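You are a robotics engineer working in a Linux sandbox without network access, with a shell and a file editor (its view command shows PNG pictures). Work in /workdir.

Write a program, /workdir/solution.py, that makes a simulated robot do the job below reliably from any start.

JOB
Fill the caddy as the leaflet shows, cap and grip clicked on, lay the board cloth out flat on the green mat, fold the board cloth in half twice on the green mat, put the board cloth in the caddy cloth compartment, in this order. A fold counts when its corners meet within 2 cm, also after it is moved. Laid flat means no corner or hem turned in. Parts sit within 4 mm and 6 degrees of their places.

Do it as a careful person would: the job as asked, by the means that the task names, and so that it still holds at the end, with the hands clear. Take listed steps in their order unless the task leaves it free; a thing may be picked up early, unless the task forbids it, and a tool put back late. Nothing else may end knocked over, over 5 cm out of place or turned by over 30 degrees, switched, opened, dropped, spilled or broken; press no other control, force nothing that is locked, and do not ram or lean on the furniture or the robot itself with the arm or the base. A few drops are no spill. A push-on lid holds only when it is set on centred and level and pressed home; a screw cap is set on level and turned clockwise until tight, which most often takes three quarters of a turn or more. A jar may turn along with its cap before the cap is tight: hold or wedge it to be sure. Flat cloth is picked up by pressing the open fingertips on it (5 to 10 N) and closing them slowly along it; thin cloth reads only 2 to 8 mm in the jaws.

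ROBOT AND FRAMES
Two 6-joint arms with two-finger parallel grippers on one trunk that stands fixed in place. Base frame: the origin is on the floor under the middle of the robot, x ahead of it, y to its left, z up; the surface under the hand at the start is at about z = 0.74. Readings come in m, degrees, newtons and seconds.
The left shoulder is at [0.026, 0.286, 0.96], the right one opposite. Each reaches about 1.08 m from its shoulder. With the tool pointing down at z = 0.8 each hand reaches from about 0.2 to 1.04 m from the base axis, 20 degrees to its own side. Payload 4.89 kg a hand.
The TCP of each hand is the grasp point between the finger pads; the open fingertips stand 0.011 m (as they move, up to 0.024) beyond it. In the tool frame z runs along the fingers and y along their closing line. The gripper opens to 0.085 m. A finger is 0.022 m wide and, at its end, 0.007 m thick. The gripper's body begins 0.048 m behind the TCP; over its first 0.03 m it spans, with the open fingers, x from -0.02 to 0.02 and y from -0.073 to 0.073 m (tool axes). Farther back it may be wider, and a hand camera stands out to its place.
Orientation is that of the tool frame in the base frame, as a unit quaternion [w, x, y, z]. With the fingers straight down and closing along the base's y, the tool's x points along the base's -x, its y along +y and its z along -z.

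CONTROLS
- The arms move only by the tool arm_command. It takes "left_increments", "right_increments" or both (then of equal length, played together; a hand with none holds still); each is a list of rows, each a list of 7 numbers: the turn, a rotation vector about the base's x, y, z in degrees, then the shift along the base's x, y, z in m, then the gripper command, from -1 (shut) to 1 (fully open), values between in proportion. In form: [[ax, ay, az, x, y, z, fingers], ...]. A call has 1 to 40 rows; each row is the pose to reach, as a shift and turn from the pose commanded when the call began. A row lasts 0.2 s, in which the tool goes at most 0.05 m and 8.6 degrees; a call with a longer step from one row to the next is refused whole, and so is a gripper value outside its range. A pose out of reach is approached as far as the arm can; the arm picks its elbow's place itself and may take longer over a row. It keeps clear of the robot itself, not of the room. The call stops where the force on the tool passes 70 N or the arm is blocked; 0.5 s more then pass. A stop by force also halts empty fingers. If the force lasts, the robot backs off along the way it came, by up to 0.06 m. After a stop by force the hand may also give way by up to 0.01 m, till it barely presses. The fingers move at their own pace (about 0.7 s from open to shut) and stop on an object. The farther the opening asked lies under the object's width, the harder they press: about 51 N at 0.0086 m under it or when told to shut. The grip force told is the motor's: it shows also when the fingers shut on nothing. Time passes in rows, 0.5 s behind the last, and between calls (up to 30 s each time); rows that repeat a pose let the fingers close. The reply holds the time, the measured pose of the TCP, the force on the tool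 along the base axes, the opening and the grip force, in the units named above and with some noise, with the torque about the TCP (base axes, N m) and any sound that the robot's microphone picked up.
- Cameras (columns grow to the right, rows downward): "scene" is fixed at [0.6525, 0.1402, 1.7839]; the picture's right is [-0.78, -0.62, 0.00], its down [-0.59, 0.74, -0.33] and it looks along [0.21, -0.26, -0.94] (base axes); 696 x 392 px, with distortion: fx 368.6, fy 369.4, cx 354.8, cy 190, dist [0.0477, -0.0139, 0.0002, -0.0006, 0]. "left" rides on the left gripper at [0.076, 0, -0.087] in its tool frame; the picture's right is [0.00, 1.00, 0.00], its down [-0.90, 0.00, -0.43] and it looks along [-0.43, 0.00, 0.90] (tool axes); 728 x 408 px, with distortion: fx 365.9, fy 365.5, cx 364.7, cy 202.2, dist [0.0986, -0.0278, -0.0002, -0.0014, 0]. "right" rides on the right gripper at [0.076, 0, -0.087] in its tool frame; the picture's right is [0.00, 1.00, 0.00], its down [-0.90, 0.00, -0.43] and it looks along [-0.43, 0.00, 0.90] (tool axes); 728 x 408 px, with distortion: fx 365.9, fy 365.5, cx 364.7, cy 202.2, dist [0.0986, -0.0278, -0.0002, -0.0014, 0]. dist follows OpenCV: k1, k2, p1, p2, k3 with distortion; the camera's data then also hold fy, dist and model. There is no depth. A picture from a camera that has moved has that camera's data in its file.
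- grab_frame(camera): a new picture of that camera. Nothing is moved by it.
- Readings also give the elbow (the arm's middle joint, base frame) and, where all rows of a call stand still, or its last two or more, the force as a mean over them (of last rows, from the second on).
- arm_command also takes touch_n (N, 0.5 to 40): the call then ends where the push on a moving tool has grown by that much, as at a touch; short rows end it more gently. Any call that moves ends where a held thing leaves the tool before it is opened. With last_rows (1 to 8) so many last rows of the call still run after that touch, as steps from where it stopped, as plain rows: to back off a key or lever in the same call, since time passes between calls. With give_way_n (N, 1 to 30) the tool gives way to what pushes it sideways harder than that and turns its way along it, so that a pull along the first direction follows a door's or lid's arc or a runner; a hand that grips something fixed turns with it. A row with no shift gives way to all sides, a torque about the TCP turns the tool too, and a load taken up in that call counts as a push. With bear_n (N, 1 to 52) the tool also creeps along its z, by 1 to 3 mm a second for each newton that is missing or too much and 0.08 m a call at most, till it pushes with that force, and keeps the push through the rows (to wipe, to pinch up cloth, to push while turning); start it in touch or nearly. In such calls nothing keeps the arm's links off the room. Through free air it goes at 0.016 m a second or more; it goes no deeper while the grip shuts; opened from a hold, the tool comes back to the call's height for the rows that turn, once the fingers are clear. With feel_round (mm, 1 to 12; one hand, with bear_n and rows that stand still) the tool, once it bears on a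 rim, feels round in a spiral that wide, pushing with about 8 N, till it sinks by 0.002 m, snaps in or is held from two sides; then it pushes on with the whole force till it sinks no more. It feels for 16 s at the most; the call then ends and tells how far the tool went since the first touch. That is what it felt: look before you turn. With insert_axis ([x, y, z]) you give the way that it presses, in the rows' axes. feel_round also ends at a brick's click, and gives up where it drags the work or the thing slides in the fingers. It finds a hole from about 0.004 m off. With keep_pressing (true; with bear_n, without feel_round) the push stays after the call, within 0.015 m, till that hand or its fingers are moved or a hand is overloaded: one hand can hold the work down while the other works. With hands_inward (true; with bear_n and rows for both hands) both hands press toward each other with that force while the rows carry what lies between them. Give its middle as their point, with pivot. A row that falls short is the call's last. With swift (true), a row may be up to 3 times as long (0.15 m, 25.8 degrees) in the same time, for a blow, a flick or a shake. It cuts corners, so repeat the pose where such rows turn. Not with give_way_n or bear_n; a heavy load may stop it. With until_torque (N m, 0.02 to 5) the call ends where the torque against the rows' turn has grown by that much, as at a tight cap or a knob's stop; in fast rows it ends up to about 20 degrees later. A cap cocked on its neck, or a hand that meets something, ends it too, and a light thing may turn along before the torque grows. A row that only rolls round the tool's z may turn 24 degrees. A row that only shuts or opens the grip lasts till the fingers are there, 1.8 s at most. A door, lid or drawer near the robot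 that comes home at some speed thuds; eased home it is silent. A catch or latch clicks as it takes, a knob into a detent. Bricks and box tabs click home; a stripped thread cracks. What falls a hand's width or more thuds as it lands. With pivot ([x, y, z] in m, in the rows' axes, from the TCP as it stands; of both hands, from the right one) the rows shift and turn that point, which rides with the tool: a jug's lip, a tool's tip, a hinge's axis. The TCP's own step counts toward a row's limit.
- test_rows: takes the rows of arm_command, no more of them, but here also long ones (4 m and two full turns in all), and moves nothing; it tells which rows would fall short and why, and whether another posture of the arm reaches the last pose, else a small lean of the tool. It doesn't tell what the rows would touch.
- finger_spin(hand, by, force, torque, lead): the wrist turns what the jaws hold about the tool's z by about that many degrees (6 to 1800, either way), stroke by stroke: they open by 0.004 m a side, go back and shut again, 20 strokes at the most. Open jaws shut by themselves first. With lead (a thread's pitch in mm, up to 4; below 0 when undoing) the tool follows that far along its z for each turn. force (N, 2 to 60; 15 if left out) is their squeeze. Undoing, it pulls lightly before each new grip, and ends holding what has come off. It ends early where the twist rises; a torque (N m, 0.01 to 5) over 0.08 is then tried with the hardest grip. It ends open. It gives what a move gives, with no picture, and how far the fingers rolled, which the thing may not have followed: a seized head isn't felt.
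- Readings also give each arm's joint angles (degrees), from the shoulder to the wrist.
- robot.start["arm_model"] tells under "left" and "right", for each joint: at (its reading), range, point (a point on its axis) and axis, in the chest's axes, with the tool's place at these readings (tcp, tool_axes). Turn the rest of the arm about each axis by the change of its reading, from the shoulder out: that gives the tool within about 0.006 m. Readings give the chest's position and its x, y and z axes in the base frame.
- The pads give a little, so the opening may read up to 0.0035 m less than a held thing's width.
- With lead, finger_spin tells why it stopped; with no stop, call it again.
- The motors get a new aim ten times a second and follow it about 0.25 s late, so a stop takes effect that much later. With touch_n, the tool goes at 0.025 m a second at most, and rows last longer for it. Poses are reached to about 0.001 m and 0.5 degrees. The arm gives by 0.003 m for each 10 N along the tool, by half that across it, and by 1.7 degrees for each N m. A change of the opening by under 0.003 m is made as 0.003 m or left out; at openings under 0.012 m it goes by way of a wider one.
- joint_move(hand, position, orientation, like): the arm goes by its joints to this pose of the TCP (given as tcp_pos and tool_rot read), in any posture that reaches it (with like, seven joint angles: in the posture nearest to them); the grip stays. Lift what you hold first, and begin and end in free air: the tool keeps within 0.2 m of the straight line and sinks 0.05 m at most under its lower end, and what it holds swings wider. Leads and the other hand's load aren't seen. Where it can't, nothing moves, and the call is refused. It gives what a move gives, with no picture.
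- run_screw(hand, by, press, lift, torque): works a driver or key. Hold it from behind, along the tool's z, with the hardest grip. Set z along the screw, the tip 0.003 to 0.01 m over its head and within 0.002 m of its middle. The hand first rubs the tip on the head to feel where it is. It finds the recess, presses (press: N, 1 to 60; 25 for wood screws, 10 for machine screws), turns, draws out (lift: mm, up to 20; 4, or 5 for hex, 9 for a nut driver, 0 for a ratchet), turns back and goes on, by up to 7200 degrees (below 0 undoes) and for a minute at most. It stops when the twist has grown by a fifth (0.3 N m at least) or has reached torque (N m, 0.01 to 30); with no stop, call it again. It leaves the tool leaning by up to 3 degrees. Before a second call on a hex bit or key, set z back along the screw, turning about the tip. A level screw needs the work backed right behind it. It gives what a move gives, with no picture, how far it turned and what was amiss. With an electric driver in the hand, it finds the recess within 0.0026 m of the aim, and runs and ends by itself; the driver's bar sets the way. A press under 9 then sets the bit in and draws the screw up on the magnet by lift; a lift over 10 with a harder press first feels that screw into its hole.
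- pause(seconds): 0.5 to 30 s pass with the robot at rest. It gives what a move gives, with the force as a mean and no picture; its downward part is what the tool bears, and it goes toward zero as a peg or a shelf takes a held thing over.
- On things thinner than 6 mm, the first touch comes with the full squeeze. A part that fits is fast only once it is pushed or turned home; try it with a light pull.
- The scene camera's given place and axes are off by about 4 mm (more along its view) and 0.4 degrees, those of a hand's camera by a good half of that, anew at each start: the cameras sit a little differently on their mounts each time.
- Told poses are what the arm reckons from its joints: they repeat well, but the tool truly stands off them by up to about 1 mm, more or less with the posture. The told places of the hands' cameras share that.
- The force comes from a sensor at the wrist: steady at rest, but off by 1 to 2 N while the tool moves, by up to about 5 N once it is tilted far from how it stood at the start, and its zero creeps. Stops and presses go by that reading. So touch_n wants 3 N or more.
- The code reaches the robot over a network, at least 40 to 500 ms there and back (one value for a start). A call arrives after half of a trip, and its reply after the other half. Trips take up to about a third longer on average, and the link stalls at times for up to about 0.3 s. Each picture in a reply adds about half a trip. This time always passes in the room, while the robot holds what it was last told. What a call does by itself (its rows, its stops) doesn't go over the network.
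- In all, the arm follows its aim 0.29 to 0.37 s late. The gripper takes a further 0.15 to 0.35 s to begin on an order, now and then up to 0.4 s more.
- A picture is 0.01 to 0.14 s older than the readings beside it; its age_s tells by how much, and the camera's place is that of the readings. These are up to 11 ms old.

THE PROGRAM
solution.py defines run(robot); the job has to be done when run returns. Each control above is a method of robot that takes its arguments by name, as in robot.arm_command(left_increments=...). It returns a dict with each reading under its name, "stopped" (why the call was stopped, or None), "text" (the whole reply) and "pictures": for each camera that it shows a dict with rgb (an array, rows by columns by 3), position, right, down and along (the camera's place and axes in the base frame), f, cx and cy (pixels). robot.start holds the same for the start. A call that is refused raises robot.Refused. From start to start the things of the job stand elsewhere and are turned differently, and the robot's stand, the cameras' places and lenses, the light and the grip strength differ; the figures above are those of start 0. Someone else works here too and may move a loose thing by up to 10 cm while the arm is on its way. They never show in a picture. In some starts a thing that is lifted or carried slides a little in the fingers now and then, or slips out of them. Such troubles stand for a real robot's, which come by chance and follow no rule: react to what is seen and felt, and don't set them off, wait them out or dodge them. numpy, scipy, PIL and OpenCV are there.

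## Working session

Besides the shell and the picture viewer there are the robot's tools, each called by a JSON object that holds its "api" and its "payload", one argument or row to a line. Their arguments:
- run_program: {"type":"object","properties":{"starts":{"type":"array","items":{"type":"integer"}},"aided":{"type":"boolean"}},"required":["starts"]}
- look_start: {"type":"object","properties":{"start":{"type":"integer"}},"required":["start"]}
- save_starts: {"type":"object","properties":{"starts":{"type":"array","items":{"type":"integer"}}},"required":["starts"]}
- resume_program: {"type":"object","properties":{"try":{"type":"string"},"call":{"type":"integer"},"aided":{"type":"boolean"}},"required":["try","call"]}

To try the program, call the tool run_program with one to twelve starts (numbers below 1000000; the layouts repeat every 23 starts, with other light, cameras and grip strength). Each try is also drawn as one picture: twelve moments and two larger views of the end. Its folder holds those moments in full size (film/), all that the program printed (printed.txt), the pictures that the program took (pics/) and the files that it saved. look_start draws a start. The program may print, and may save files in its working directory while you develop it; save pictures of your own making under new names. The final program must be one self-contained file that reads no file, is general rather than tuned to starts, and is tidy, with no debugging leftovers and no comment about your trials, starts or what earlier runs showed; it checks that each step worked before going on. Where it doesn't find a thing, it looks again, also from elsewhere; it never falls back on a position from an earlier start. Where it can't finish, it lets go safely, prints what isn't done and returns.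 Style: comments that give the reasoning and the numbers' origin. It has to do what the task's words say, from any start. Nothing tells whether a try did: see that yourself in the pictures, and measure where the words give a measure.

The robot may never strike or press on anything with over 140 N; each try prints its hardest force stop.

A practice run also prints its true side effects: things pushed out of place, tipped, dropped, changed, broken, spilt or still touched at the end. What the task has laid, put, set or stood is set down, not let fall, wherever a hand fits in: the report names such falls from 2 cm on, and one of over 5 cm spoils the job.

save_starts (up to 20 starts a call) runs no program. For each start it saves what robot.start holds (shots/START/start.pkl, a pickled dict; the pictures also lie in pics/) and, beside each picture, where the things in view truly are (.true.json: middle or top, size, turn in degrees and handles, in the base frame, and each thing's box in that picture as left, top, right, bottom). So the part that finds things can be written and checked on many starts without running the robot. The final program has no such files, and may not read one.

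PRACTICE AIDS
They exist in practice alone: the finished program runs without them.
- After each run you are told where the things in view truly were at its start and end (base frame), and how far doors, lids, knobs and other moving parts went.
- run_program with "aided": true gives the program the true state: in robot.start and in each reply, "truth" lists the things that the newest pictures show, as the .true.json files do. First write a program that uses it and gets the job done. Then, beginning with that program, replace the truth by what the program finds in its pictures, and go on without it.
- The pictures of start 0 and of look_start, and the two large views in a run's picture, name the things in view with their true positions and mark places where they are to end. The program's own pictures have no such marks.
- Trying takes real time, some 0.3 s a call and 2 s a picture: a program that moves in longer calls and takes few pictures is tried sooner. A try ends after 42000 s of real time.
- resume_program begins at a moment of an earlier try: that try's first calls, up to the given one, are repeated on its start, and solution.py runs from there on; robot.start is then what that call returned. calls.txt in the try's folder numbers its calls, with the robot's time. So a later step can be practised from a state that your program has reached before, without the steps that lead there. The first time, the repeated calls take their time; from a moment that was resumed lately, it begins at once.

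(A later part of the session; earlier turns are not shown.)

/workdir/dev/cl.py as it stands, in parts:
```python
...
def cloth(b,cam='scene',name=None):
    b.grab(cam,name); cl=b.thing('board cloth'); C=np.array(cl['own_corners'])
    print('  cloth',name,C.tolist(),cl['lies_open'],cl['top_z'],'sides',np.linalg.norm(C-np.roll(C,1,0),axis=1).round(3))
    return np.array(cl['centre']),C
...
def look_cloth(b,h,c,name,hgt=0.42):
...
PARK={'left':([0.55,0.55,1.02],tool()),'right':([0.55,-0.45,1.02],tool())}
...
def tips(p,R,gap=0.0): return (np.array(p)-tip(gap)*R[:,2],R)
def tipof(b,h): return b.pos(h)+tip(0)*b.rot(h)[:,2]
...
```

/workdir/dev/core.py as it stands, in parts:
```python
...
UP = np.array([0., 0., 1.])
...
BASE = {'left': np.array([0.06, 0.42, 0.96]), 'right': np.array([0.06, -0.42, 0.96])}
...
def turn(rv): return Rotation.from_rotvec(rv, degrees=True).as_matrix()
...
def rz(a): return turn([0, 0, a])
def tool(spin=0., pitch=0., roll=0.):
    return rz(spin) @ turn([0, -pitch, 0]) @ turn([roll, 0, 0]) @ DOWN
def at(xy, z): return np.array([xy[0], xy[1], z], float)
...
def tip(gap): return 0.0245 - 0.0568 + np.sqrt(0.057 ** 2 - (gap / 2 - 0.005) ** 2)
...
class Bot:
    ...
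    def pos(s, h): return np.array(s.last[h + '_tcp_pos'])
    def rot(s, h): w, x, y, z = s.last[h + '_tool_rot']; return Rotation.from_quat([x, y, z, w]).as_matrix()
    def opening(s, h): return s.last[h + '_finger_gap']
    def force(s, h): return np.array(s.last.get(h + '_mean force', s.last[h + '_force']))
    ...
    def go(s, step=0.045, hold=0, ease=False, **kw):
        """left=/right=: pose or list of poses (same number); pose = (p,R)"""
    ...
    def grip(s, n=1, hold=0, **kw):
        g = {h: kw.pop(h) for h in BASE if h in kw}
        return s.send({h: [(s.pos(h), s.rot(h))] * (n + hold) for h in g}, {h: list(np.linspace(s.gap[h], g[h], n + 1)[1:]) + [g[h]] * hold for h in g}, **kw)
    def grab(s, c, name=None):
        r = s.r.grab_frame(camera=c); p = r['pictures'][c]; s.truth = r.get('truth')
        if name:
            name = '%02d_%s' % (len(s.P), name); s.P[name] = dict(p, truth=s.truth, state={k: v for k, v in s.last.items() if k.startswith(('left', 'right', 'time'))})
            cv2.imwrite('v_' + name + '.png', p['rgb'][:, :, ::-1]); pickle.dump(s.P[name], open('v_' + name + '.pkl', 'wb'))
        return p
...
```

```bash
cd /workdir; cat dev/cl.py; echo ------; cat dev/e8.py; echo ------; cat dev/e9.py; echo -----; cat dev/e13.py; cat dev/tile.py
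```

```text
def lean_for(h, p, spin, lim=0.808):
    best=None
    for sp in (spin, spin+180):
        for pitch in sorted(range(-45,46,5),key=abs):
            R=tool(sp,pitch); st,roll=posture(h,p,R)
            if st<lim and abs(roll)<170:
                c=abs(pitch)+abs(roll)*0.05
                if best is None or c<best[0]: best=(c,R)
                break
    return best[1] if best else None
def pinch(b, pts, gap=0.05, Rs=None, n=3, bear=7, high=0.86):
    # pts: hand -> (xy, spin)
    Rs=Rs or {h:lean_for(h,at(q,0.79),sp) for h,(q,sp) in pts.items()}
    for h in pts: b.gap[h]=gap
    tcp=lambda h,z: at(pts[h][0],z)-tip(gap)*Rs[h][:,2]
    b.go(**{h:[(tcp(h,high),Rs[h]),(tcp(h,0.76),Rs[h])] for h in pts})
    for h in pts:
        b.go(**{h:(tcp(h,0.735),Rs[h])},touch_n=4)
        r=b.grip(**{h:0},n=n,hold=2,bear_n=bear,insert_axis=[0,0,-1])
        print('pinched',h,b.pos(h),'pitch',np.degrees(np.arccos(-Rs[h][2,2])).round(),b.opening(h),b.force(h),r['time'])
    return all(b.opening(h)>0.001 for h in pts)
def cloth(b,cam='scene',name=None):
    b.grab(cam,name); cl=b.thing('board cloth'); C=np.array(cl['own_corners'])
    print('  cloth',name,C.tolist(),cl['lies_open'],cl['top_z'],'sides',np.linalg.norm(C-np.roll(C,1,0),axis=1).round(3))
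    return np.array(cl['centre']),C
def shove_caddy(b,y0):
    t=b.thing('kit caddy'); c=np.array(t['centre'][:2]); a=t['yaw']; M=rz(a)[:2,:2]
    ext=abs(M[1,0])*0.105+abs(M[1,1])*0.156
    need=c[1]+ext-(y0-0.2)
    if need<=0: return
    opts=[(c+M@np.array(l),a+s) for l,s in [((0.1025,0.0),90),((-0.1025,0.0),90),((0,-0.1535),0)]]
    q,sp=min(opts,key=lambda o:np.linalg.norm(o[0]-BASE['right'][:2]))
    R=lean_for('right',at(q,0.8),sp); b.gap['right']=0.03
    b.go(right=[(at(q,0.95),R),(at(q,0.777),R)]); b.grip(right=0,hold=2); print('wall',b.opening('right'),b.force('right'))
    d=np.array([min(0,0.77-c[0]),-need,0])
    b.go(right=(b.pos('right')+d,None),step=0.02); print('slid',b.force('right'),b.last['right_wrist_torque'])
    b.grip(right=0.03); b.go(right=(b.pos('right')+[0,0,0.2],None))
def orange(rgb):
    f=cv2.GaussianBlur(rgb.astype(np.float32),(0,0),0.8); r,g,b=f[...,0],f[...,1],f[...,2]
    return ((r-g)>0.13*(r+g+b)+3)&(g>b)
class Top:
    def __init__(s,p,c,half=0.3,z=0.743,res=0.001):
        s.x1,s.y1,s.res=c[0]+half,c[1]+half,res
        s.rgb=top(p,z,c[0]-half,s.x1,c[1]-half,s.y1,res)
    def xy(s,cr): cr=np.asarray(cr,float); return np.stack([s.x1-cr[...,1]*s.res,s.y1-cr[...,0]*s.res],-1)
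    def px(s,xy): xy=np.asarray(xy,float); return np.stack([(s.y1-xy[...,1])/s.res,(s.x1-xy[...,0])/s.res],-1)
def outline(T):
    m=cv2.morphologyEx(orange(T.rgb).astype(np.uint8),cv2.MORPH_CLOSE,np.ones((3,3)))
    c=max(cv2.findContours(m,cv2.RETR_EXTERNAL,cv2.CHAIN_APPROX_NONE)[0],key=cv2.contourArea)
    T.mask=np.zeros_like(m); cv2.drawContours(T.mask,[c],-1,1,-1); T.area=T.mask.sum()*T.res**2
    P=T.xy(c[:,0]); P=(np.roll(P,1,0)+P+np.roll(P,-1,0))/3
    if np.sum(P[:,0]*np.roll(P[:,1],-1)-P[:,1]*np.roll(P[:,0],-1))<0: P=P[::-1]
    s=np.r_[0,np.cumsum(np.linalg.norm(np.roll(P,-1,0)-P,axis=1))]; t=np.arange(0,s[-1],0.001)
    P=np.vstack([P,P[:1]]); T.P=P=np.stack([np.interp(t,s,P[:,0]),np.interp(t,s,P[:,1])],1)
    a,b_=np.roll(P,22,0)-P,np.roll(P,-22,0)-P
    ang=np.degrees(np.arctan2(b_[:,0]*a[:,1]-b_[:,1]*a[:,0],(a*b_).sum(1)))%360
    out=[]
    for i in np.argsort(ang):
        if ang[i]>150: break
        if ang[i]>ang[np.arange(i-15,i+16)%len(P)].min(): continue
        u=unit(P[(i-28)%len(P)]-P[(i-5)%len(P)]); v=unit(P[(i+28)%len(P)]-P[(i+5)%len(P)])
        out.append(dict(p=P[i],i=i,angle=float(ang[i]),into=unit(unit(a[i])+unit(b_[i])),u=u,v=v))
    T.corners=out
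    return T
def look_cloth(b,h,c,name,hgt=0.42):
    best=None
    for sp in range(-160,161,20):
        for pitch in (-25,-15,-5):
            p,R=b.view(h,at(c,0.74),hgt,sp,pitch); st,roll=posture(h,p,R)
            if st<0.80 and abs(roll)<165:
                cost=(pitch+25)*3+abs(roll)*0.1
                if best is None or cost<best[0]: best=(cost,p,R)
    b.gap[h]=0.085
    b.go(**{h:[(at(b.pos(h),max(b.pos(h)[2],0.88)),None),best[1:]]},hold=1)
    p=b.grab(h,name); T=outline(Top(p,c))
    im=T.rgb[:,:,::-1].copy(); cl=b.thing('board cloth'); T.C=np.array(cl['own_corners'])
    for k,q in enumerate(T.px(T.C[:,:2])): cv2.circle(im,tuple(map(int,q)),3,(255,0,0),-1); cv2.putText(im,str(k),(int(q[0])+4,int(q[1])),0,0.5,(255,0,0),1)
    for k in T.corners: q=T.px(k['p']-0.02*k['into']); cv2.putText(im,'%d'%k['angle'],(int(q[0])-10,int(q[1])+4),0,0.45,(0,0,0),1)
    cv2.putText(im,'%s area %.4f open %.2f'%(name,T.area,cl['lies_open']),(5,585),0,0.6,(0,0,255),2)
    cv2.imwrite('t_%02d_%s.png'%(len(b.P)-1,name),im)
    print('  ',name,'area %.4f'%T.area,'open',cl['lies_open'],'top',cl['top_z'],'sides',np.linalg.norm(T.C-np.roll(T.C,1,0),axis=1).round(3))
    return T
PARK={'left':([0.55,0.55,1.02],tool()),'right':([0.55,-0.45,1.02],tool())}
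def radial(h,p,lean):
    a=bearing((p-BASE[h])[:2])-SIDE[h]*8
    return tool(a,lean)
def tips(p,R,gap=0.0): return (np.array(p)-tip(gap)*R[:,2],R)
def tipof(b,h): return b.pos(h)+tip(0)*b.rot(h)[:,2]
def stretch(b,fmax=4):
    L,Rr='left','right'; d=unit(at(b.pos(L)-b.pos(Rr),0))
    b.go(**{h:(b.pos(h),None) for h in BASE},hold=2); f0=(b.force(Rr)-b.force(L))@d; log=[]
    for k in range(22):
        b.go(**{h:(b.pos(h)-SIDE[h]*0.004*d,None) for h in BASE},hold=2)
        w=np.linalg.norm(tipof(b,L)-tipof(b,Rr)); f=((b.force(Rr)-b.force(L))@d-f0)/2; log.append((round(w,3),round(f,1)))
        if f>fmax or w>0.3: break
    print('stretch',np.array(log[-3:]).tolist(),b.opening(L),b.opening(Rr))
    return w-0.006
def heap_pick(b,T):
    k=min(T.corners,key=lambda k:np.linalg.norm(k['p']-T.C[2,:2]))
    k2=min(T.corners,key=lambda k:np.linalg.norm(k['p']-T.C[3,:2]))
    pinch(b,{'left':(k['p']+0.03*k['into'],bearing(k['into']))},gap=0.045,Rs={'left':tool(np.clip(bearing(k['into']),-160,160))})
    q=k2['p']+0.03*k2['into']
    for dev in (0,15,-15,30,-30,45,-45,60,-60,90):
        R=lean_for('right',at(q,0.80),bearing(k2['into'])+dev)
        if R is not None: break
    pinch(b,{'right':(q,0)},gap=0.045,Rs={'right':R})
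def press(b,pts,Rs,gap=0.0,high=0.80,n=4):
    for h in pts: b.gap[h]=gap
    tcp=lambda h,z: at(pts[h],z)-tip(gap)*Rs[h][:,2]
    b.go(**{h:[(tcp(h,high),Rs[h]),(tcp(h,0.755),Rs[h])] for h in pts})
    for h in pts: b.go(**{h:(tcp(h,0.735),Rs[h])},touch_n=n)
    print('pressed',[(h,tipof(b,h).round(4).tolist(),b.force(h).tolist()) for h in pts])
def pinch2(b,pts,Rs,gap=0.04,bear=7,n=4,high=0.82):
    for h in pts: b.gap[h]=gap
    tcp=lambda h,z: at(pts[h],z)-tip(gap)*Rs[h][:,2]
    b.go(**{h:[(tcp(h,high),Rs[h]),(tcp(h,0.756),Rs[h])] for h in pts})
    for h in pts: b.go(**{h:(tcp(h,0.735),Rs[h])},touch_n=4)
    b.grip(**{h:0 for h in pts},n=n,hold=2,bear_n=bear,insert_axis=[0,0,-1])
    print('pinched',[(h,tipof(b,h).round(4).tolist(),np.round(pts[h],4).tolist(),b.opening(h)) for h in pts])
def edge_pinch(b,pts,inward,Rs,take=0.028,gap=0.04,n=8,bear=8,tilt=3):
    # pts: points on the edge; inward: unit xy
    m=at(inward,0); ax=np.cross(m,UP); Rs={h:turn(ax*tilt)@R for h,R in Rs.items()}
    for h in pts: b.gap[h]=gap
    tcp=lambda h,z: at(pts[h],z)+m*(take-gap/2)-tip(gap)*Rs[h][:,2]
    b.go(**{h:[(tcp(h,0.80),Rs[h]),(tcp(h,0.756),Rs[h])] for h in pts})
    for h in pts: b.go(**{h:(tcp(h,0.735),Rs[h])},touch_n=4)
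    f=[min(k,n)/n for k in range(1,n+3)]
    b.send({h:[(b.pos(h)+m*gap/2*t*0.9,Rs[h]) for t in f] for h in pts},{h:[gap*(1-t) for t in f] for h in pts},bear_n=bear,insert_axis=[0,0,-1])
    print('edge pinched',[(h,tipof(b,h).round(4).tolist(),b.opening(h)) for h in pts])
def side_view(b,h,target,name,spin=0,pitch=55,dist=0.2):
    b.gap[h]=0.085
    b.go(**{h:b.view(h,target,dist,spin,pitch)}); return cloth(b,h,name)
------
def first_lay(b,y0):
    L,Rr='left','right'
    b.go(**{h:(b.pos(h)+[0,0,0.06],None) for h in BASE},step=0.03)
    w=np.linalg.norm(tipof(b,L)-tipof(b,Rr))
    b.go(**{h:([0.66,y0-SIDE[h]*min(w,0.17)/2,1.08],tool(SIDE[h]*60,10)) for h in BASE},step=0.035)
    w=stretch(b)
    pose=lambda h,x,z,s,lean: tips([x,y0-SIDE[h]*w/2,z],tool(SIDE[h]*s,lean))
    b.go(**{h:[pose(h,0.66,1.0,60,10),pose(h,0.68,0.96,60,10),pose(h,0.80,0.82,50,15),pose(h,0.88,0.77,45,20),pose(h,0.95,0.752,45,30)] for h in BASE},step=0.025,hold=1)
    b.grip(left=0.05,right=0.05,n=3)
    b.go(**{h:(b.pos(h)+[-0.03,0,0.12],None) for h in BASE})
def hem_lay(b,T,y0,gap,inset):
    L,Rr='left','right'
    C=T.C[:,:2]; i=np.argsort(C[:,0])[:2]; i=i[np.argsort(-C[i,1])]
    pts={};Rs={}
    for h,j in zip((L,Rr),i):
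        k=min(T.corners,key=lambda k:np.linalg.norm(k['p']-C[j]))
        hem,side=(k['v'],k['u']) if h==L else (k['u'],k['v'])
        n=np.array([-hem[1],hem[0]]); n*=np.sign(n@side)
        q=k['p']+hem*0.018+n*(inset+gap/2)
        a=bearing(hem); print(h,'corner',k['p'],C[j],round(k['angle']),'hem',a.round())
        pts[h]=(q,a); Rs[h]=tool(a,15)
    pinch(b,pts,gap=gap,Rs=Rs)
    b.go(**{h:(b.pos(h)+[0,0,0.06],None) for h in BASE},step=0.03)
    w=np.linalg.norm(tipof(b,L)-tipof(b,Rr))
    pose=lambda h,x,z,lean,tilt=0: tips([x,y0-SIDE[h]*w/2,z],turn([0,-tilt,0])@tool(SIDE[h]*90,lean))
    b.go(**{h:pose(h,0.76,1.06,15) for h in BASE},step=0.035)
    w=stretch(b); cloth(b,'scene','hang')
    b.go(**{h:[pose(h,0.985,1.05,15,45)] for h in BASE},step=0.03,hold=3,ease=True)
    b.go(**{h:[pose(h,0.975,0.98,15,45),pose(h,0.86,0.83,15,25),pose(h,0.75,0.765,15,10),pose(h,0.70,0.75,15,0)] for h in BASE},step=0.025,hold=1)
    cloth(b,'scene','low')
    for h in BASE:
        b.go(**{h:(b.pos(h)-[0,0,0.015],None)},touch_n=3)
        b.grip(**{h:gap},n=3,bear_n=3,insert_axis=[0,0,-1])
    b.go(**{h:(b.pos(h)+[0,0,0.12],None) for h in BASE})
def run(robot):
    b=Bot(robot)
    y0=b.thing('green mat')['top'][1]
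    c=np.array(b.thing('board cloth')['centre'])
    shove_caddy(b,y0)
    b.go(right=PARK['right'])
    T=look_cloth(b,'left',c,'heap',0.36)
    heap_pick(b,T); first_lay(b,y0)
    b.go(right=PARK['right'])
    T=look_cloth(b,'left',[0.80,y0],'laid')
    hem_lay(b,T,y0,0.04,0.008)
    b.go(right=PARK['right'])
    T=look_cloth(b,'left',[0.80,y0],'laid2')
------
def run(robot):
    b=Bot(robot); y0=0.008
    w=0.259
    pose=lambda h,x,z,lean,tilt=0: tips([x,y0-SIDE[h]*w/2,z],turn([0,-tilt,0])@tool(SIDE[h]*90,lean))
    b.go(**{h:[pose(h,0.995,1.05,15,45)] for h in BASE},step=0.03,hold=3,ease=True)
    b.go(**{h:[pose(h,0.99,0.98,15,45),pose(h,0.88,0.84,15,20),pose(h,0.78,0.79,15,-15),pose(h,0.732,0.77,10,-30),pose(h,0.732,0.756,5,-30),pose(h,0.736,0.748,0,0)] for h in BASE},step=0.025,hold=1)
    b.go(**{h:pose(h,0.736,0.7425,0,0) for h in BASE},hold=2); print(b.force('left'),b.force('right'),tipof(b,'left'),tipof(b,'right'))
    n=6
    b.send({h:[(b.pos(h)+[-0.035*min(k,n)/n,0,-0.002-0.003*(min(k,n)/n)**2],b.rot(h)) for k in range(1,n+3)] for h in BASE},{h:[0.045*min(k,n)/n for k in range(1,n+3)] for h in BASE})
    print(b.force('left'),b.force('right'),b.opening('left'))
    cloth(b,'right','open')
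    b.go(**{h:(b.pos(h)+[0.0,0,0.12],None) for h in BASE})
    c,C=cloth(b)
    mid={'left':(C[1]+C[2])[:2]/2+[0,-0.02],'right':(C[0]+C[3])[:2]/2+[0,0.02]}
    b.go(right=PARK['right'])
    T=look_cloth(b,'left',[0.80,y0],'flat')
    b.go(left=([0.8,0.14,0.9],tool(-90)),right=([0.8,-0.14,0.9],tool(90)))
    pinch2(b,mid,{h:tool(SIDE[h]*90,10) for h in BASE})
    w=np.linalg.norm(tipof(b,'left')-tipof(b,'right')); yc=(tipof(b,'left')+tipof(b,'right'))[1]/2
    pose=lambda h,x,z,tilt=0: tips([x,yc-SIDE[h]*w/2,z],turn([0,-tilt,0])@tool(SIDE[h]*90,10))
    b.go(**{h:pose(h,0.87,0.90) for h in BASE},step=0.02,hold=2)
    cloth(b,'right','hang')
    b.go(**{h:[pose(h,0.87,0.885,10),pose(h,0.80,0.825,20),pose(h,0.73,0.77,40),pose(h,0.70,0.753,45)] for h in BASE},step=0.02,hold=1)
    b.grip(left=0.025,right=0.025,n=2)
    b.go(**{h:[(b.pos(h)-0.04*b.rot(h)[:,2],None),(b.pos(h)+[-0.03,0,0.12],None)] for h in BASE})
    b.go(right=PARK['right'])
    T=look_cloth(b,'left',[0.80,y0],'fold1'); print(T.C.tolist())
-----
def run(robot):
    b=Bot(robot); h='left'; R=tool(0,25); G=0.05
    b.go(left=([0.76,0.1,0.9],R))
    c,C=cloth(b); y=C[:,1].mean(); xh=C[:2,0].mean(); b.gap[h]=G
    edge=lambda x,z: (np.array([x+0.010,y,z+0.0046])-tip(G)*R[:,2],R)
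    b.go(left=[edge(xh-0.014,0.79),edge(xh-0.014,0.752)]); b.go(left=edge(xh-0.014,0.735),touch_n=3)
    print(b.pos(h)-edge(xh-0.014,0.742)[0],b.force(h))
    b.go(left=(b.pos(h)+[-0.010,0,-0.0005],None),step=0.003)
    b.go(left=[(b.pos(h)+[0,0,0.012],None),edge(xh-0.004,0.755)],hold=1); cloth(b,h,'lip')
    b.go(left=edge(xh-0.004,0.735),touch_n=4)
    b.grip(left=0,n=5,hold=2,bear_n=8,insert_axis=[0,0,-1]); print(b.opening(h))
    b.go(left=(b.pos(h)+[0,0,0.01],None),step=0.01,hold=1); cloth(b,h,'up')
    b.go(left=(b.pos(h)+[0,0,-0.007],None),step=0.01)
    b.grip(left=0.03,n=2)
    R=tool(0)
    b.go(left=[(b.pos(h)+[0,0,0.06],None),([0.80,y,0.87],R)]); cloth(b,h,'tent')
    pinch2(b,{h:np.array([xh-0.148+0.006,y])},{h:R},gap=G,bear=8,n=5,high=0.80)
    b.go(left=(b.pos(h)+[0,0,0.003],None)); b.grip(left=0.03,n=2)
    b.go(left=[(b.pos(h)+[0,0,0.06],None),([0.80,y,0.87],R)]); cloth(b,h,'tent2')
    x=xh-0.07; b.gap[h]=0.05
    b.go(left=[tips([x,y,0.80],R,0.05),tips([x,y,0.7485],R,0.05)],step=0.02)
    b.grip(left=0,n=4,hold=2); print(b.opening(h))
    pose=lambda y,z,tilt=0: tips([x,y,z],turn([tilt,0,0])@R)
    b.go(left=pose(y,0.91),step=0.02,hold=2)
    cloth(b,'left','hang')
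    b.go(left=[pose(y-0.03,0.90,-10),pose(y+0.045,0.825,-20),pose(y+0.10,0.775,-40),pose(y+0.125,0.756,-45)],step=0.02,hold=1)
    b.grip(left=0.03,n=2)
    b.go(left=[(b.pos(h)-0.04*b.rot(h)[:,2],None),(b.pos(h)+[0,0.03,0.12],None)])
    T=look_cloth(b,'left',[0.78,0.01],'fold2'); print(T.C.tolist())
import sys, cv2, numpy as np, os
# tile.py out cols scale files...
out,cols,sc=sys.argv[1],int(sys.argv[2]),float(sys.argv[3])
ims=[]
for f in sys.argv[4:]:
    im=cv2.imread(f)
    if sc!=1: im=cv2.resize(im,None,fx=sc,fy=sc,interpolation=cv2.INTER_AREA if sc<1 else cv2.INTER_CUBIC)
    cv2.putText(im,os.path.basename(f)[:-4],(3,14),0,0.5,(0,0,255),1); ims.append(im)
H=max(i.shape[0] for i in ims); W=max(i.shape[1] for i in ims)
ims=[cv2.copyMakeBorder(i,0,H-i.shape[0],0,W-i.shape[1],0) for i in ims]
while len(ims)%cols: ims.append(np.zeros_like(ims[0]))
cv2.imwrite(out,np.vstack([np.hstack(ims[j:j+cols]) for j in range(0,len(ims),cols)]))
```

```bash
cd /workdir/runs/027_start9; cat printed.txt | tail -30; python ../../dev/tile.py /workdir/dev/a.png 2 0.9 v_00_lip.png v_01_up.png v_02_tent.png v_03_tent2.png v_04_hang.png t_05_fold2.png
```

```text
  cloth None [[0.835, -0.137, 0.743], [0.833, 0.161, 0.743], [0.831, 0.167, 0.747], [0.831, -0.13, 0.745]] 0.52 0.751 sides [0.008 0.298 0.007 0.297]
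[0.0005 0.     0.0008] [-0.5  1.5  3.2]
  cloth lip [[0.835, -0.137, 0.743], [0.833, 0.161, 0.744], [0.831, 0.164, 0.747], [0.83, -0.127, 0.745]] 0.52 0.755 sides [0.011 0.298 0.005 0.291]
0.0028
  cloth up [[0.853, -0.115, 0.743], [0.847, 0.143, 0.743], [0.847, 0.147, 0.746], [0.846, -0.108, 0.745]] 0.49 0.776 sides [0.01  0.258 0.005 0.255]
  cloth tent [[0.853, -0.115, 0.743], [0.847, 0.143, 0.744], [0.845, 0.149, 0.749], [0.847, -0.108, 0.745]] 0.49 0.77 sides [0.009 0.258 0.008 0.257]
pinched [('left', [0.6928, 0.0139, 0.7428], [0.692, 0.0152], 0.006)]
  cloth tent2 [[0.845, -0.118, 0.743], [0.837, 0.149, 0.744], [0.832, 0.149, 0.746], [0.835, -0.106, 0.745]] 0.46 0.776 sides [0.016 0.267 0.005 0.255]
0.0036
  cloth hang [[0.835, 0.002, 0.774], [0.832, 0.026, 0.774], [0.844, 0.034, 0.8], [0.82, 0.004, 0.792]] 0.08 0.939 sides [0.024 0.024 0.03  0.039]
   fold2 area 0.0219 open 0.25 top 0.773 sides [0.02  0.016 0.057 0.056]
[[0.832, 0.017, 0.743], [0.82, 0.027, 0.743], [0.82, 0.084, 0.743], [0.816, 0.028, 0.747]]
```

View /workdir/dev/a.png

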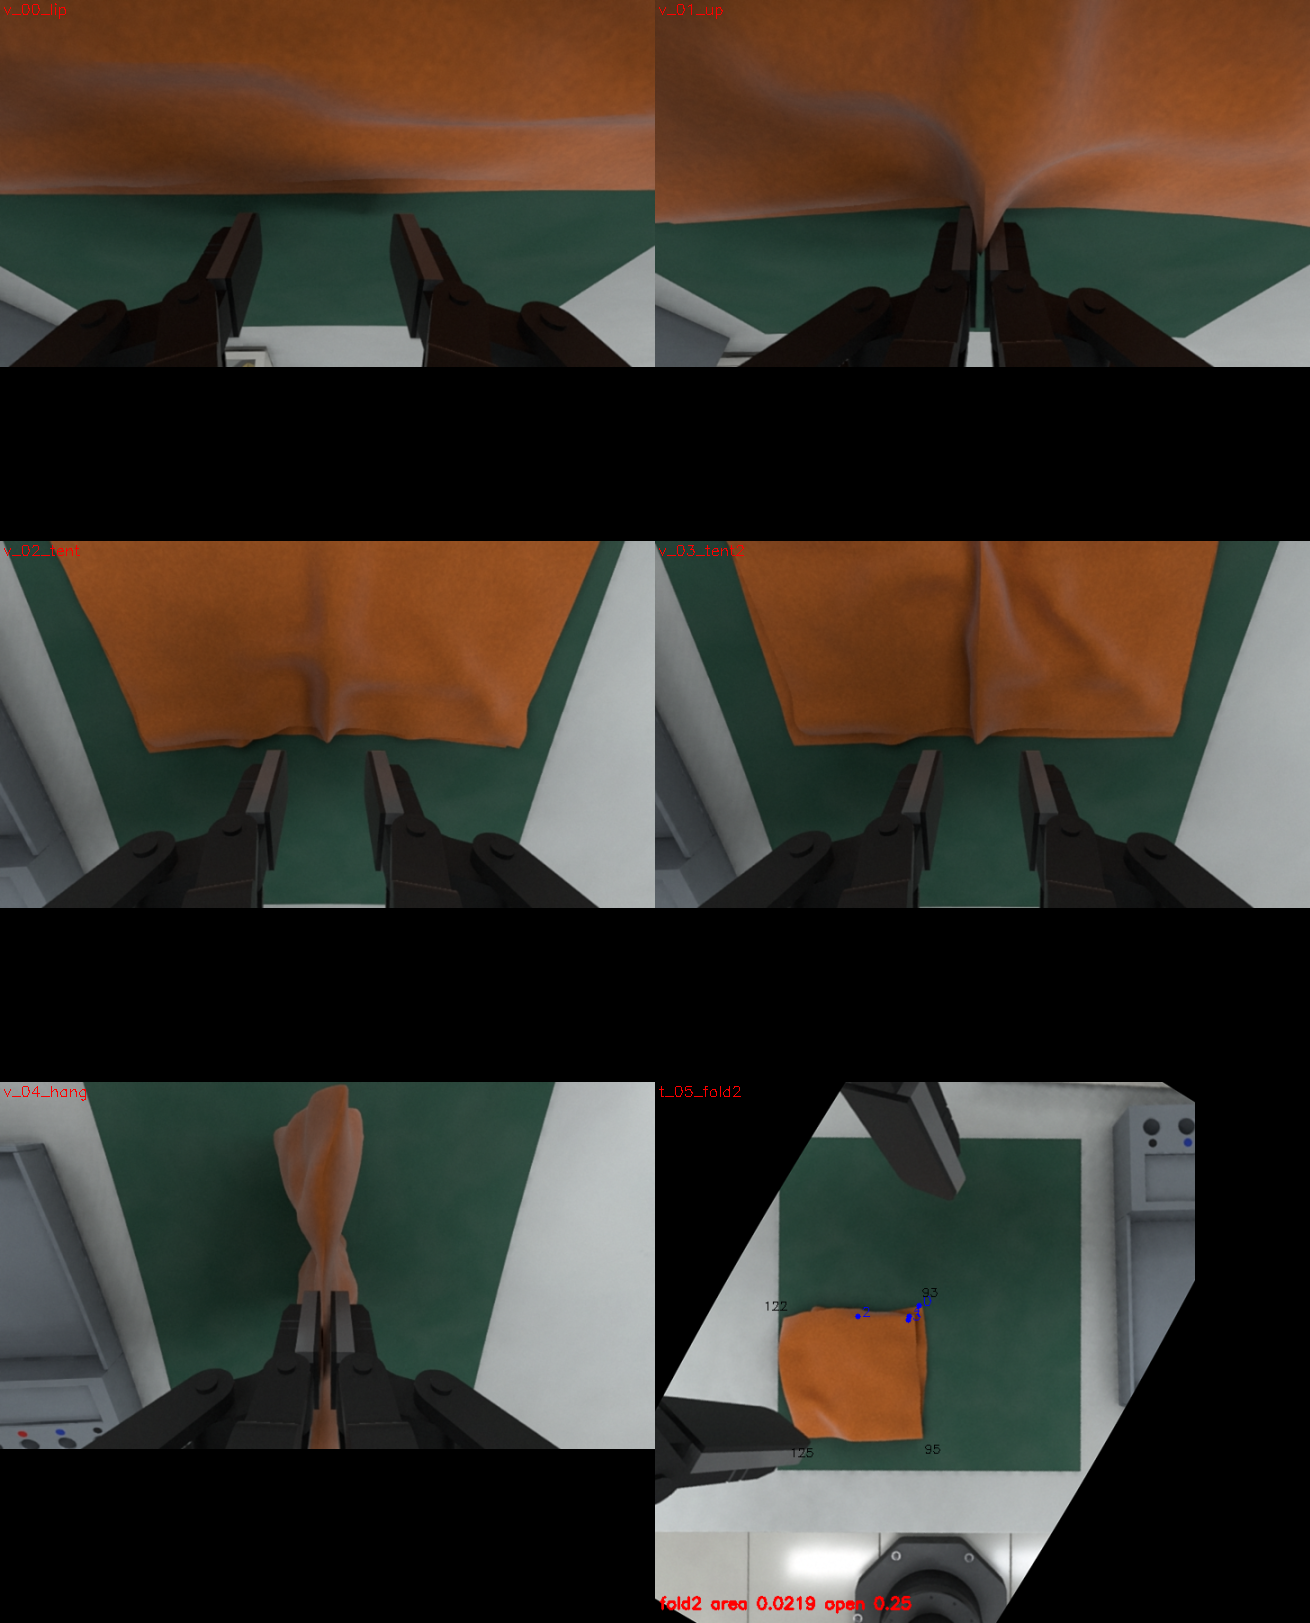

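```bash
cd /workdir; cat > dev/e14.py <<'EOF'
def edge(R,gap,xy,z):
    # pose whose lowest fingertip edge is at xy,z
    s=np.sign(-R[2,0]) if abs(R[2,0])>0.02 else 0
    return (at(xy,z)-tip(gap)*R[:,2]-s*0.011*R[:,0],R)
def spread(C): return round(max(np.linalg.norm(a-b) for a in C for b in C),3)
def run(robot):
    b=Bot(robot); L,Rr='left','right'; G=0.045
    RL=tool(180,10); RR=tool(0,20)
    b.go(left=([0.8,0.1,0.9],tool(-120,0))); b.go(left=([0.83,0.02,0.85],RL))
    c,C=cloth(b); y=C[:,1].mean(); xh=C[:2,0].mean(); b.gap[L]=b.gap[Rr]=G
    b.go(left=[edge(RL,G,[xh-0.012,y],0.79),edge(RL,G,[xh-0.012,y],0.752)],right=[([0.6,-0.2,0.9],RR),edge(RR,G,[xh-0.148,y],0.80)])
    b.go(left=edge(RL,G,[xh-0.012,y],0.735),touch_n=3)
    print(b.pos(L)-edge(RL,G,[xh-0.012,y],0.742)[0],b.force(L))
    b.go(left=(b.pos(L)+[-0.011,0,-0.0005],None),step=0.003)
    b.go(left=[(b.pos(L)+[0,0,0.012],None),edge(RL,G,[xh-0.003,y],0.755)],hold=1); cloth(b,L,'lip'); b.grab(Rr,'crease')
    b.go(left=edge(RL,G,[xh-0.003,y],0.735),touch_n=4)
    b.go(right=edge(RR,G,[xh-0.148,y],0.76)); b.go(right=edge(RR,G,[xh-0.148,y],0.735),touch_n=4)
    print(b.pos(L)-edge(RL,G,[xh-0.003,y],0.742)[0],b.pos(Rr)-edge(RR,G,[xh-0.148,y],0.742)[0])
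    b.grip(left=0,right=0,n=5,hold=2,bear_n=8,insert_axis=[0,0,-1]); print(b.opening(L),b.opening(Rr))
    cloth(b,L,'pinched')
    T0={h:tipof(b,h) for h in BASE}; R0={h:b.rot(h) for h in BASE}; m=(T0[L]+T0[Rr])/2
    def pose(h,x,y,z,spin,tilt=0):
        M=turn([0,-tilt,0])@rz(spin); return tips(np.array([x,y,z])+M@(T0[h]-m),M@R0[h])
    b.go(**{h:pose(h,m[0],m[1],0.90,0) for h in BASE},step=0.02,hold=2); cloth(b,L,'hang')
    b.go(**{h:[pose(h,m[0]+(0.90-m[0])*t,m[1],0.90,90*t) for t in np.linspace(0,1,7)[1:]] for h in BASE},hold=2); cloth(b,'scene','hang2')
    b.go(**{h:[pose(h,x,m[1],z,90,t) for x,z,t in [(0.90,0.87,10),(0.885,0.86,15),(0.84,0.853,20),(0.79,0.82,30),(0.745,0.775,40),(0.715,0.757,45)]] for h in BASE},step=0.015,hold=1)
    c,C=cloth(b); print('spread',spread(C))
    b.grip(left=0.025,right=0.025,n=2)
    b.go(**{h:[(b.pos(h)-0.04*(turn([0,-45,0])@-UP),None),(b.pos(h)+[-0.03,0,0.12],None)] for h in BASE})
    b.go(right=PARK['right'])
    T=look_cloth(b,'left',[0.78,0.01],'fold2',0.3); print(T.C.tolist(),'spread',spread(T.C))
EOF
cat dev/core.py dev/cl.py dev/e14.py > solution.py
```

```text
(no output)
```

{"api": "resume_program", "payload": {
  "try": "016_start9",
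  "call": 74,
  "aided": true
}}

```text
start 9: the program ran to its end; ended at 279 s after 26 calls; force stops 0; side effects: none; picture: runs/028_start9/film.png
truly, at the start (base frame, m): kit caddy middle [0.881, -0.304, 0.758], turned -89.0 degrees; kit pen middle [0.945, -0.528, 0.812], turned -90.0 degrees; kit pen middle [0.945, -0.436, 0.812], turned -90.0 degrees; kit pen middle [0.945, -0.574, 0.812], turned -90.0 degrees; kit pen middle [0.945, -0.482, 0.812], turned -90.0 degrees; cleaner bottle middle [0.956, -0.623, 0.798], turned 35.0 degrees; eraser pad middle [0.653, -0.49, 0.751], turned -156.0 degrees; spray cap middle [1.027, -0.49, 0.755], turned 69.0 degrees; eraser grip middle [0.789, -0.506, 0.751], turned -138.0 degrees; board cloth middle [0.882, 0.263, 0.758], its own corners [[0.772, 0.229, 0.742], [0.879, 0.228, 0.741], [0.927, 0.386, 0.745], [0.921, 0.161, 0.743]], 30% lying open; green mat top [0.835, 0.008, 0.742], turned -90.0 degrees; caddy cloth compartment top [0.829, -0.305, 0.744], turned -89.0 degrees
truly, at the end (base frame, m): kit caddy middle [0.881, -0.304, 0.758], turned -89.0 degrees; kit pen middle [0.945, -0.528, 0.812], turned -90.0 degrees; kit pen middle [0.945, -0.436, 0.812], turned -90.0 degrees; kit pen middle [0.945, -0.574, 0.812], turned -90.0 degrees; kit pen middle [0.945, -0.482, 0.812], turned -90.0 degrees; cleaner bottle middle [0.956, -0.623, 0.798], turned 35.0 degrees; eraser pad middle [0.653, -0.49, 0.751], turned -156.0 degrees; spray cap middle [1.027, -0.49, 0.755], turned 69.0 degrees; eraser grip middle [0.789, -0.506, 0.751], turned -138.0 degrees; board cloth middle [0.783, -0.005, 0.754], its own corners [[0.823, -0.05, 0.743], [0.788, 0.006, 0.743], [0.83, 0.075,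 0.767], [0.844, 0.069, 0.77]], 25% lying open; green mat top [0.835, 0.008, 0.742], turned -90.0 degrees; caddy cloth compartment top [0.829, -0.305, 0.744], turned -89.0 degrees
  cloth None [[0.835, -0.137, 0.743], [0.833, 0.161, 0.743], [0.831, 0.167, 0.747], [0.831, -0.13, 0.745]] 0.52 0.751 sides [0.008 0.298 0.007 0.297]
[-0.0001  0.0003  0.0016] [-0.4 -0.4  0.9]
  cloth lip [[0.835, -0.137, 0.743], [0.833, 0.161, 0.744], [0.831, 0.164, 0.747], [0.829, -0.127, 0.745]] 0.52 0.756 sides [0.012 0.298 0.005 0.291]
[ 0.     -0.0001  0.0012] [0.0002 0.0002 0.0009]
0.0024 0.0028
  cloth pinched [[0.824, -0.134, 0.743], [0.832, 0.156, 0.744], [0.835, 0.148, 0.746], [0.826, -0.114, 0.745]] 0.48 0.77 sides [0.02  0.29  0.009 0.262]
   ! 251.5 left hand out of reach, approached as far as the arm can: row 8 (row 8: joint 3 at its end (1 is at the shoulder); short by 0.01 m and 0.0 degrees)
  cloth hang [[0.773, -0.028, 0.743], [0.767, 0.057, 0.743], [0.815, 0.028, 0.752], [0.8, 0.005, 0.755]] 0.11 0.91 sides [0.044 0.085 0.057 0.028]
   ! 253.8 left hand out of reach, approached as far as the arm can: row 2 (row 2: joint 3 at its end (1 is at the shoulder); short by 0.009 m and 4.0 degrees)
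  cloth hang2 [[0.773, -0.028, 0.743], [0.766, 0.056, 0.743], [0.823, 0.034, 0.755], [0.808, 0.009, 0.758]] 0.11 0.912 sides [0.053 0.084 0.062 0.029]
  cloth None [[0.823, -0.05, 0.743], [0.788, 0.006, 0.743], [0.829, 0.076, 0.767], [0.844, 0.071, 0.769]] 0.25 0.776 sides [0.126 0.066 0.085 0.016]
spread 0.128
   fold2 area 0.0234 open 0.25 top 0.778 sides [0.124 0.066 0.084 0.016]
[[0.823, -0.05, 0.743], [0.788, 0.006, 0.743], [0.83, 0.075, 0.767], [0.844, 0.069, 0.77]] spread 0.127
```

```bash
cd /workdir/runs/028_start9; ls; python ../../dev/tile.py /workdir/dev/a.png 2 0.8 v_0[0-4]*.png v_0[6]*.png
```

```text
calls.txt
film
film.png
pics
printed.txt
solution.py
t_05_fold2.png
v_00_lip.pkl
v_00_lip.png
v_01_crease.pkl
v_01_crease.png
v_02_pinched.pkl
v_02_pinched.png
v_03_hang.pkl
v_03_hang.png
v_04_hang2.pkl
v_04_hang2.png
v_05_fold2.pkl
v_05_fold2.png[ WARN:0@0.050] global loadsave.cpp:275 findDecoder imread_('v_0[6]*.png'): can't open/read file: check file path/integrity
Traceback (most recent call last):
  File "/workdir/runs/028_start9/../../dev/tile.py", line 7, in <module>
    if sc!=1: im=cv2.resize(im,None,fx=sc,fy=sc,interpolation=cv2.INTER_AREA if sc<1 else cv2.INTER_CUBIC)
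                 ~~~~~~~~~~^^^^^^^^^^^^^^^^^^^^^^^^^^^^^^^^^^^^^^^^^^^^^^^^^^^^^^^^^^^^^^^^^^^^^^^^^^^^^^^
cv2.error: OpenCV(4.12.0) /io/opencv/modules/imgproc/src/resize.cpp:4208: error: (-215:Assertion failed) !ssize.empty() in function 'resize'
```

View /workdir/dev/a.png

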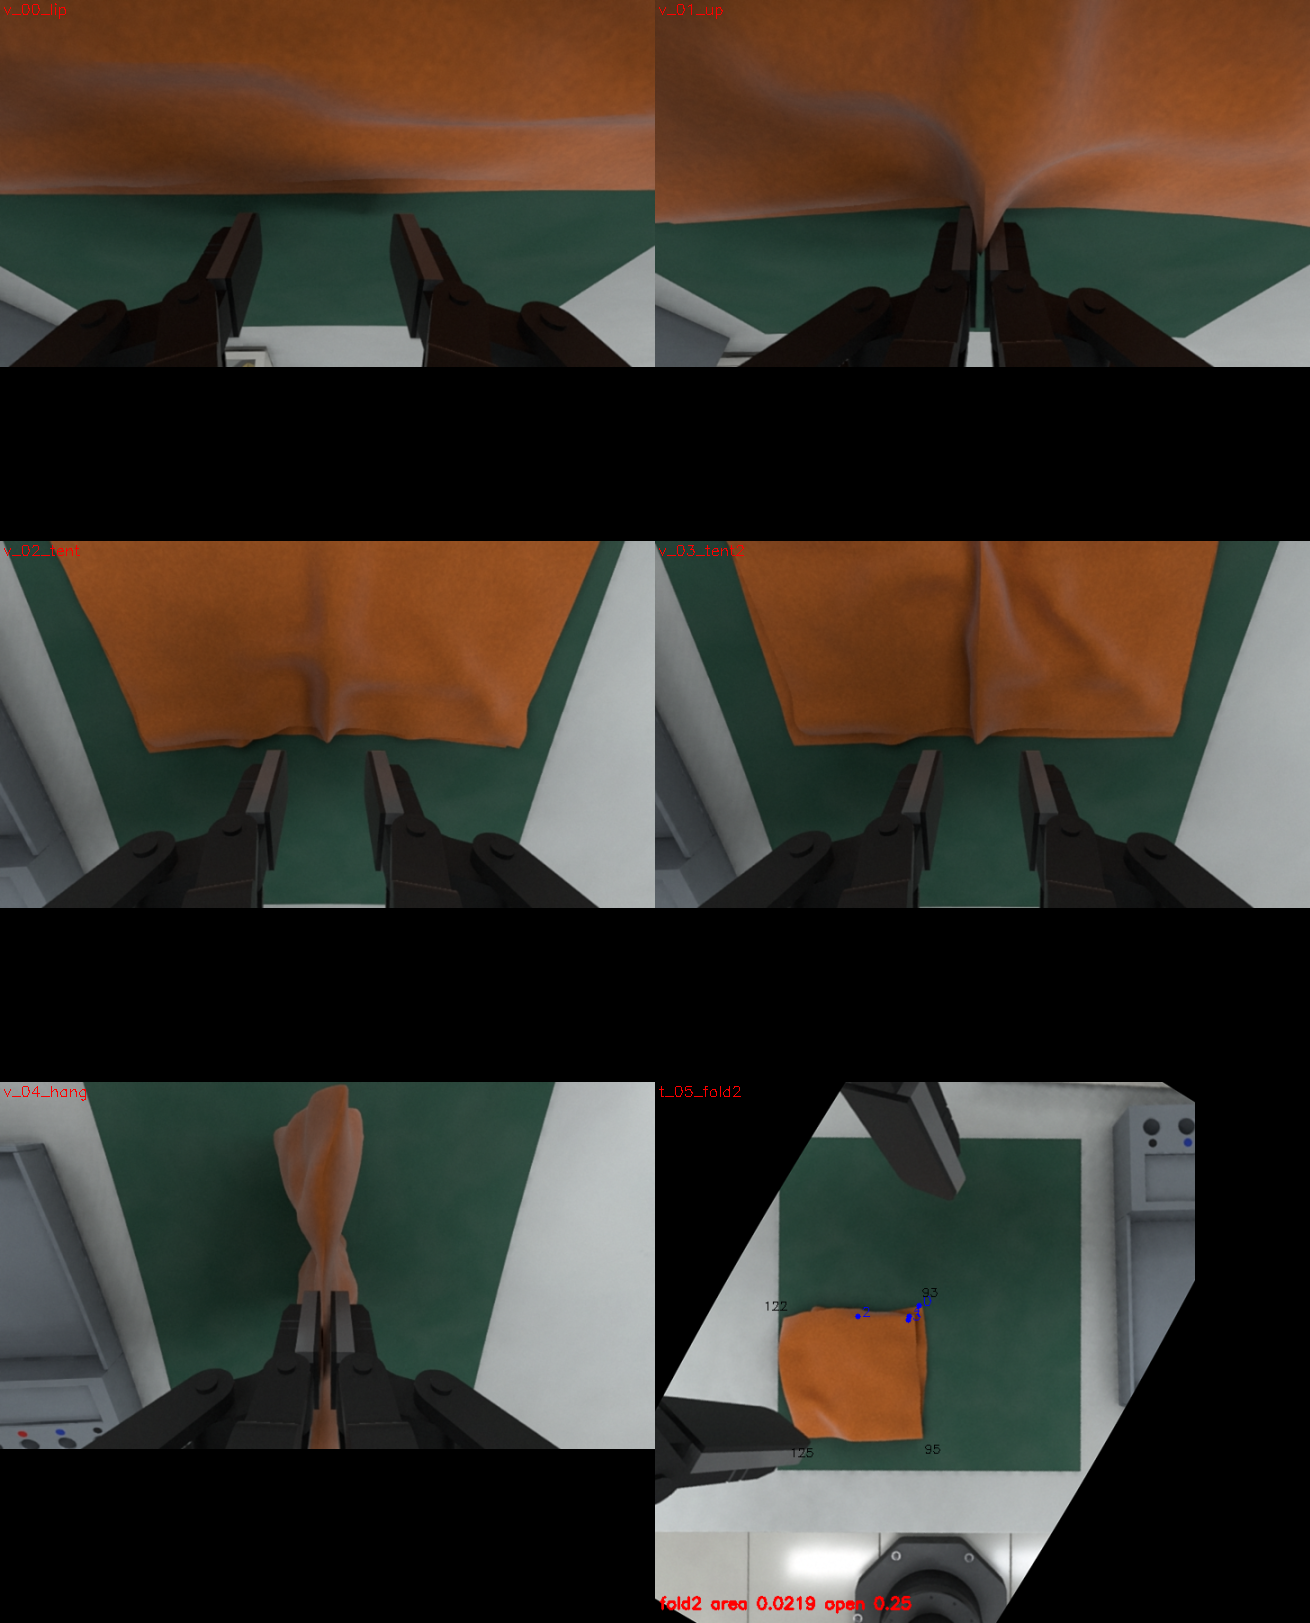

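```bash
cd /workdir/runs/028_start9; python ../../dev/tile.py /workdir/dev/a.png 2 0.8 v_0[0-3]*.png
```

```text
(no output)
```

View /workdir/dev/a.png

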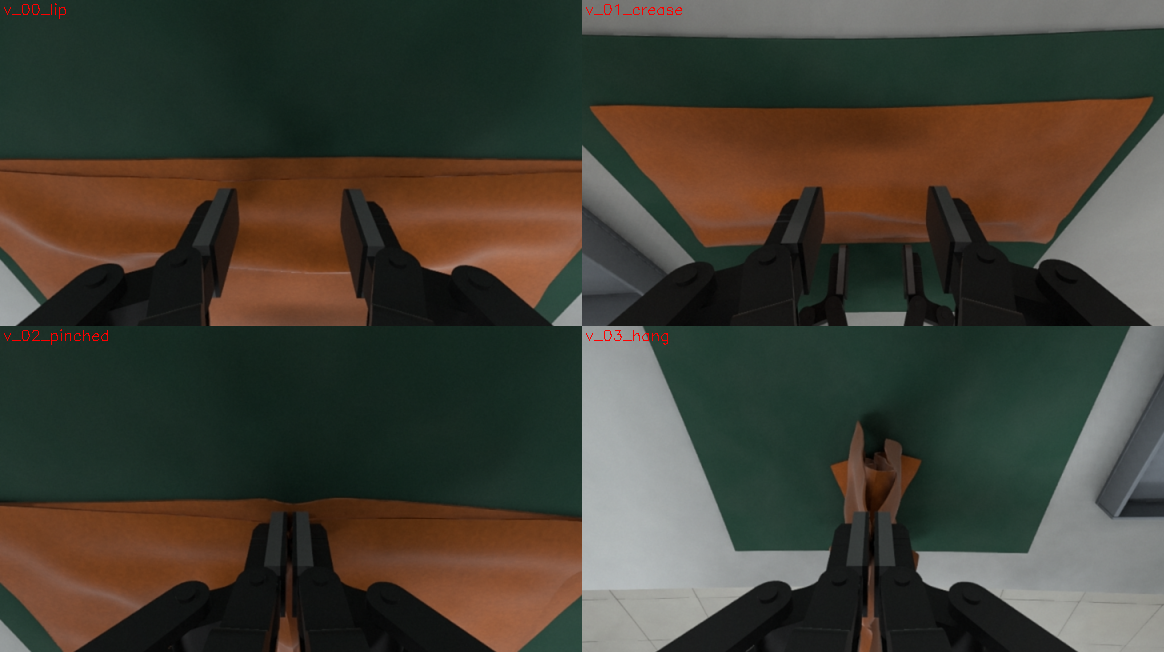

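```bash
cd /workdir; sed -i 's/RL=tool(180,10); RR=tool(0,20)/RL=tool(180,-25); RR=tool(0,33)/; s/edge(RL,G,\[xh-0.003,y\]/edge(RL,G,[xh-0.005,y]/g; s/\[xh-0.012,y\]/[xh-0.010,y]/g' dev/e14.py; cat dev/core.py dev/cl.py dev/e14.py > solution.py
```

```text
(no output)
```

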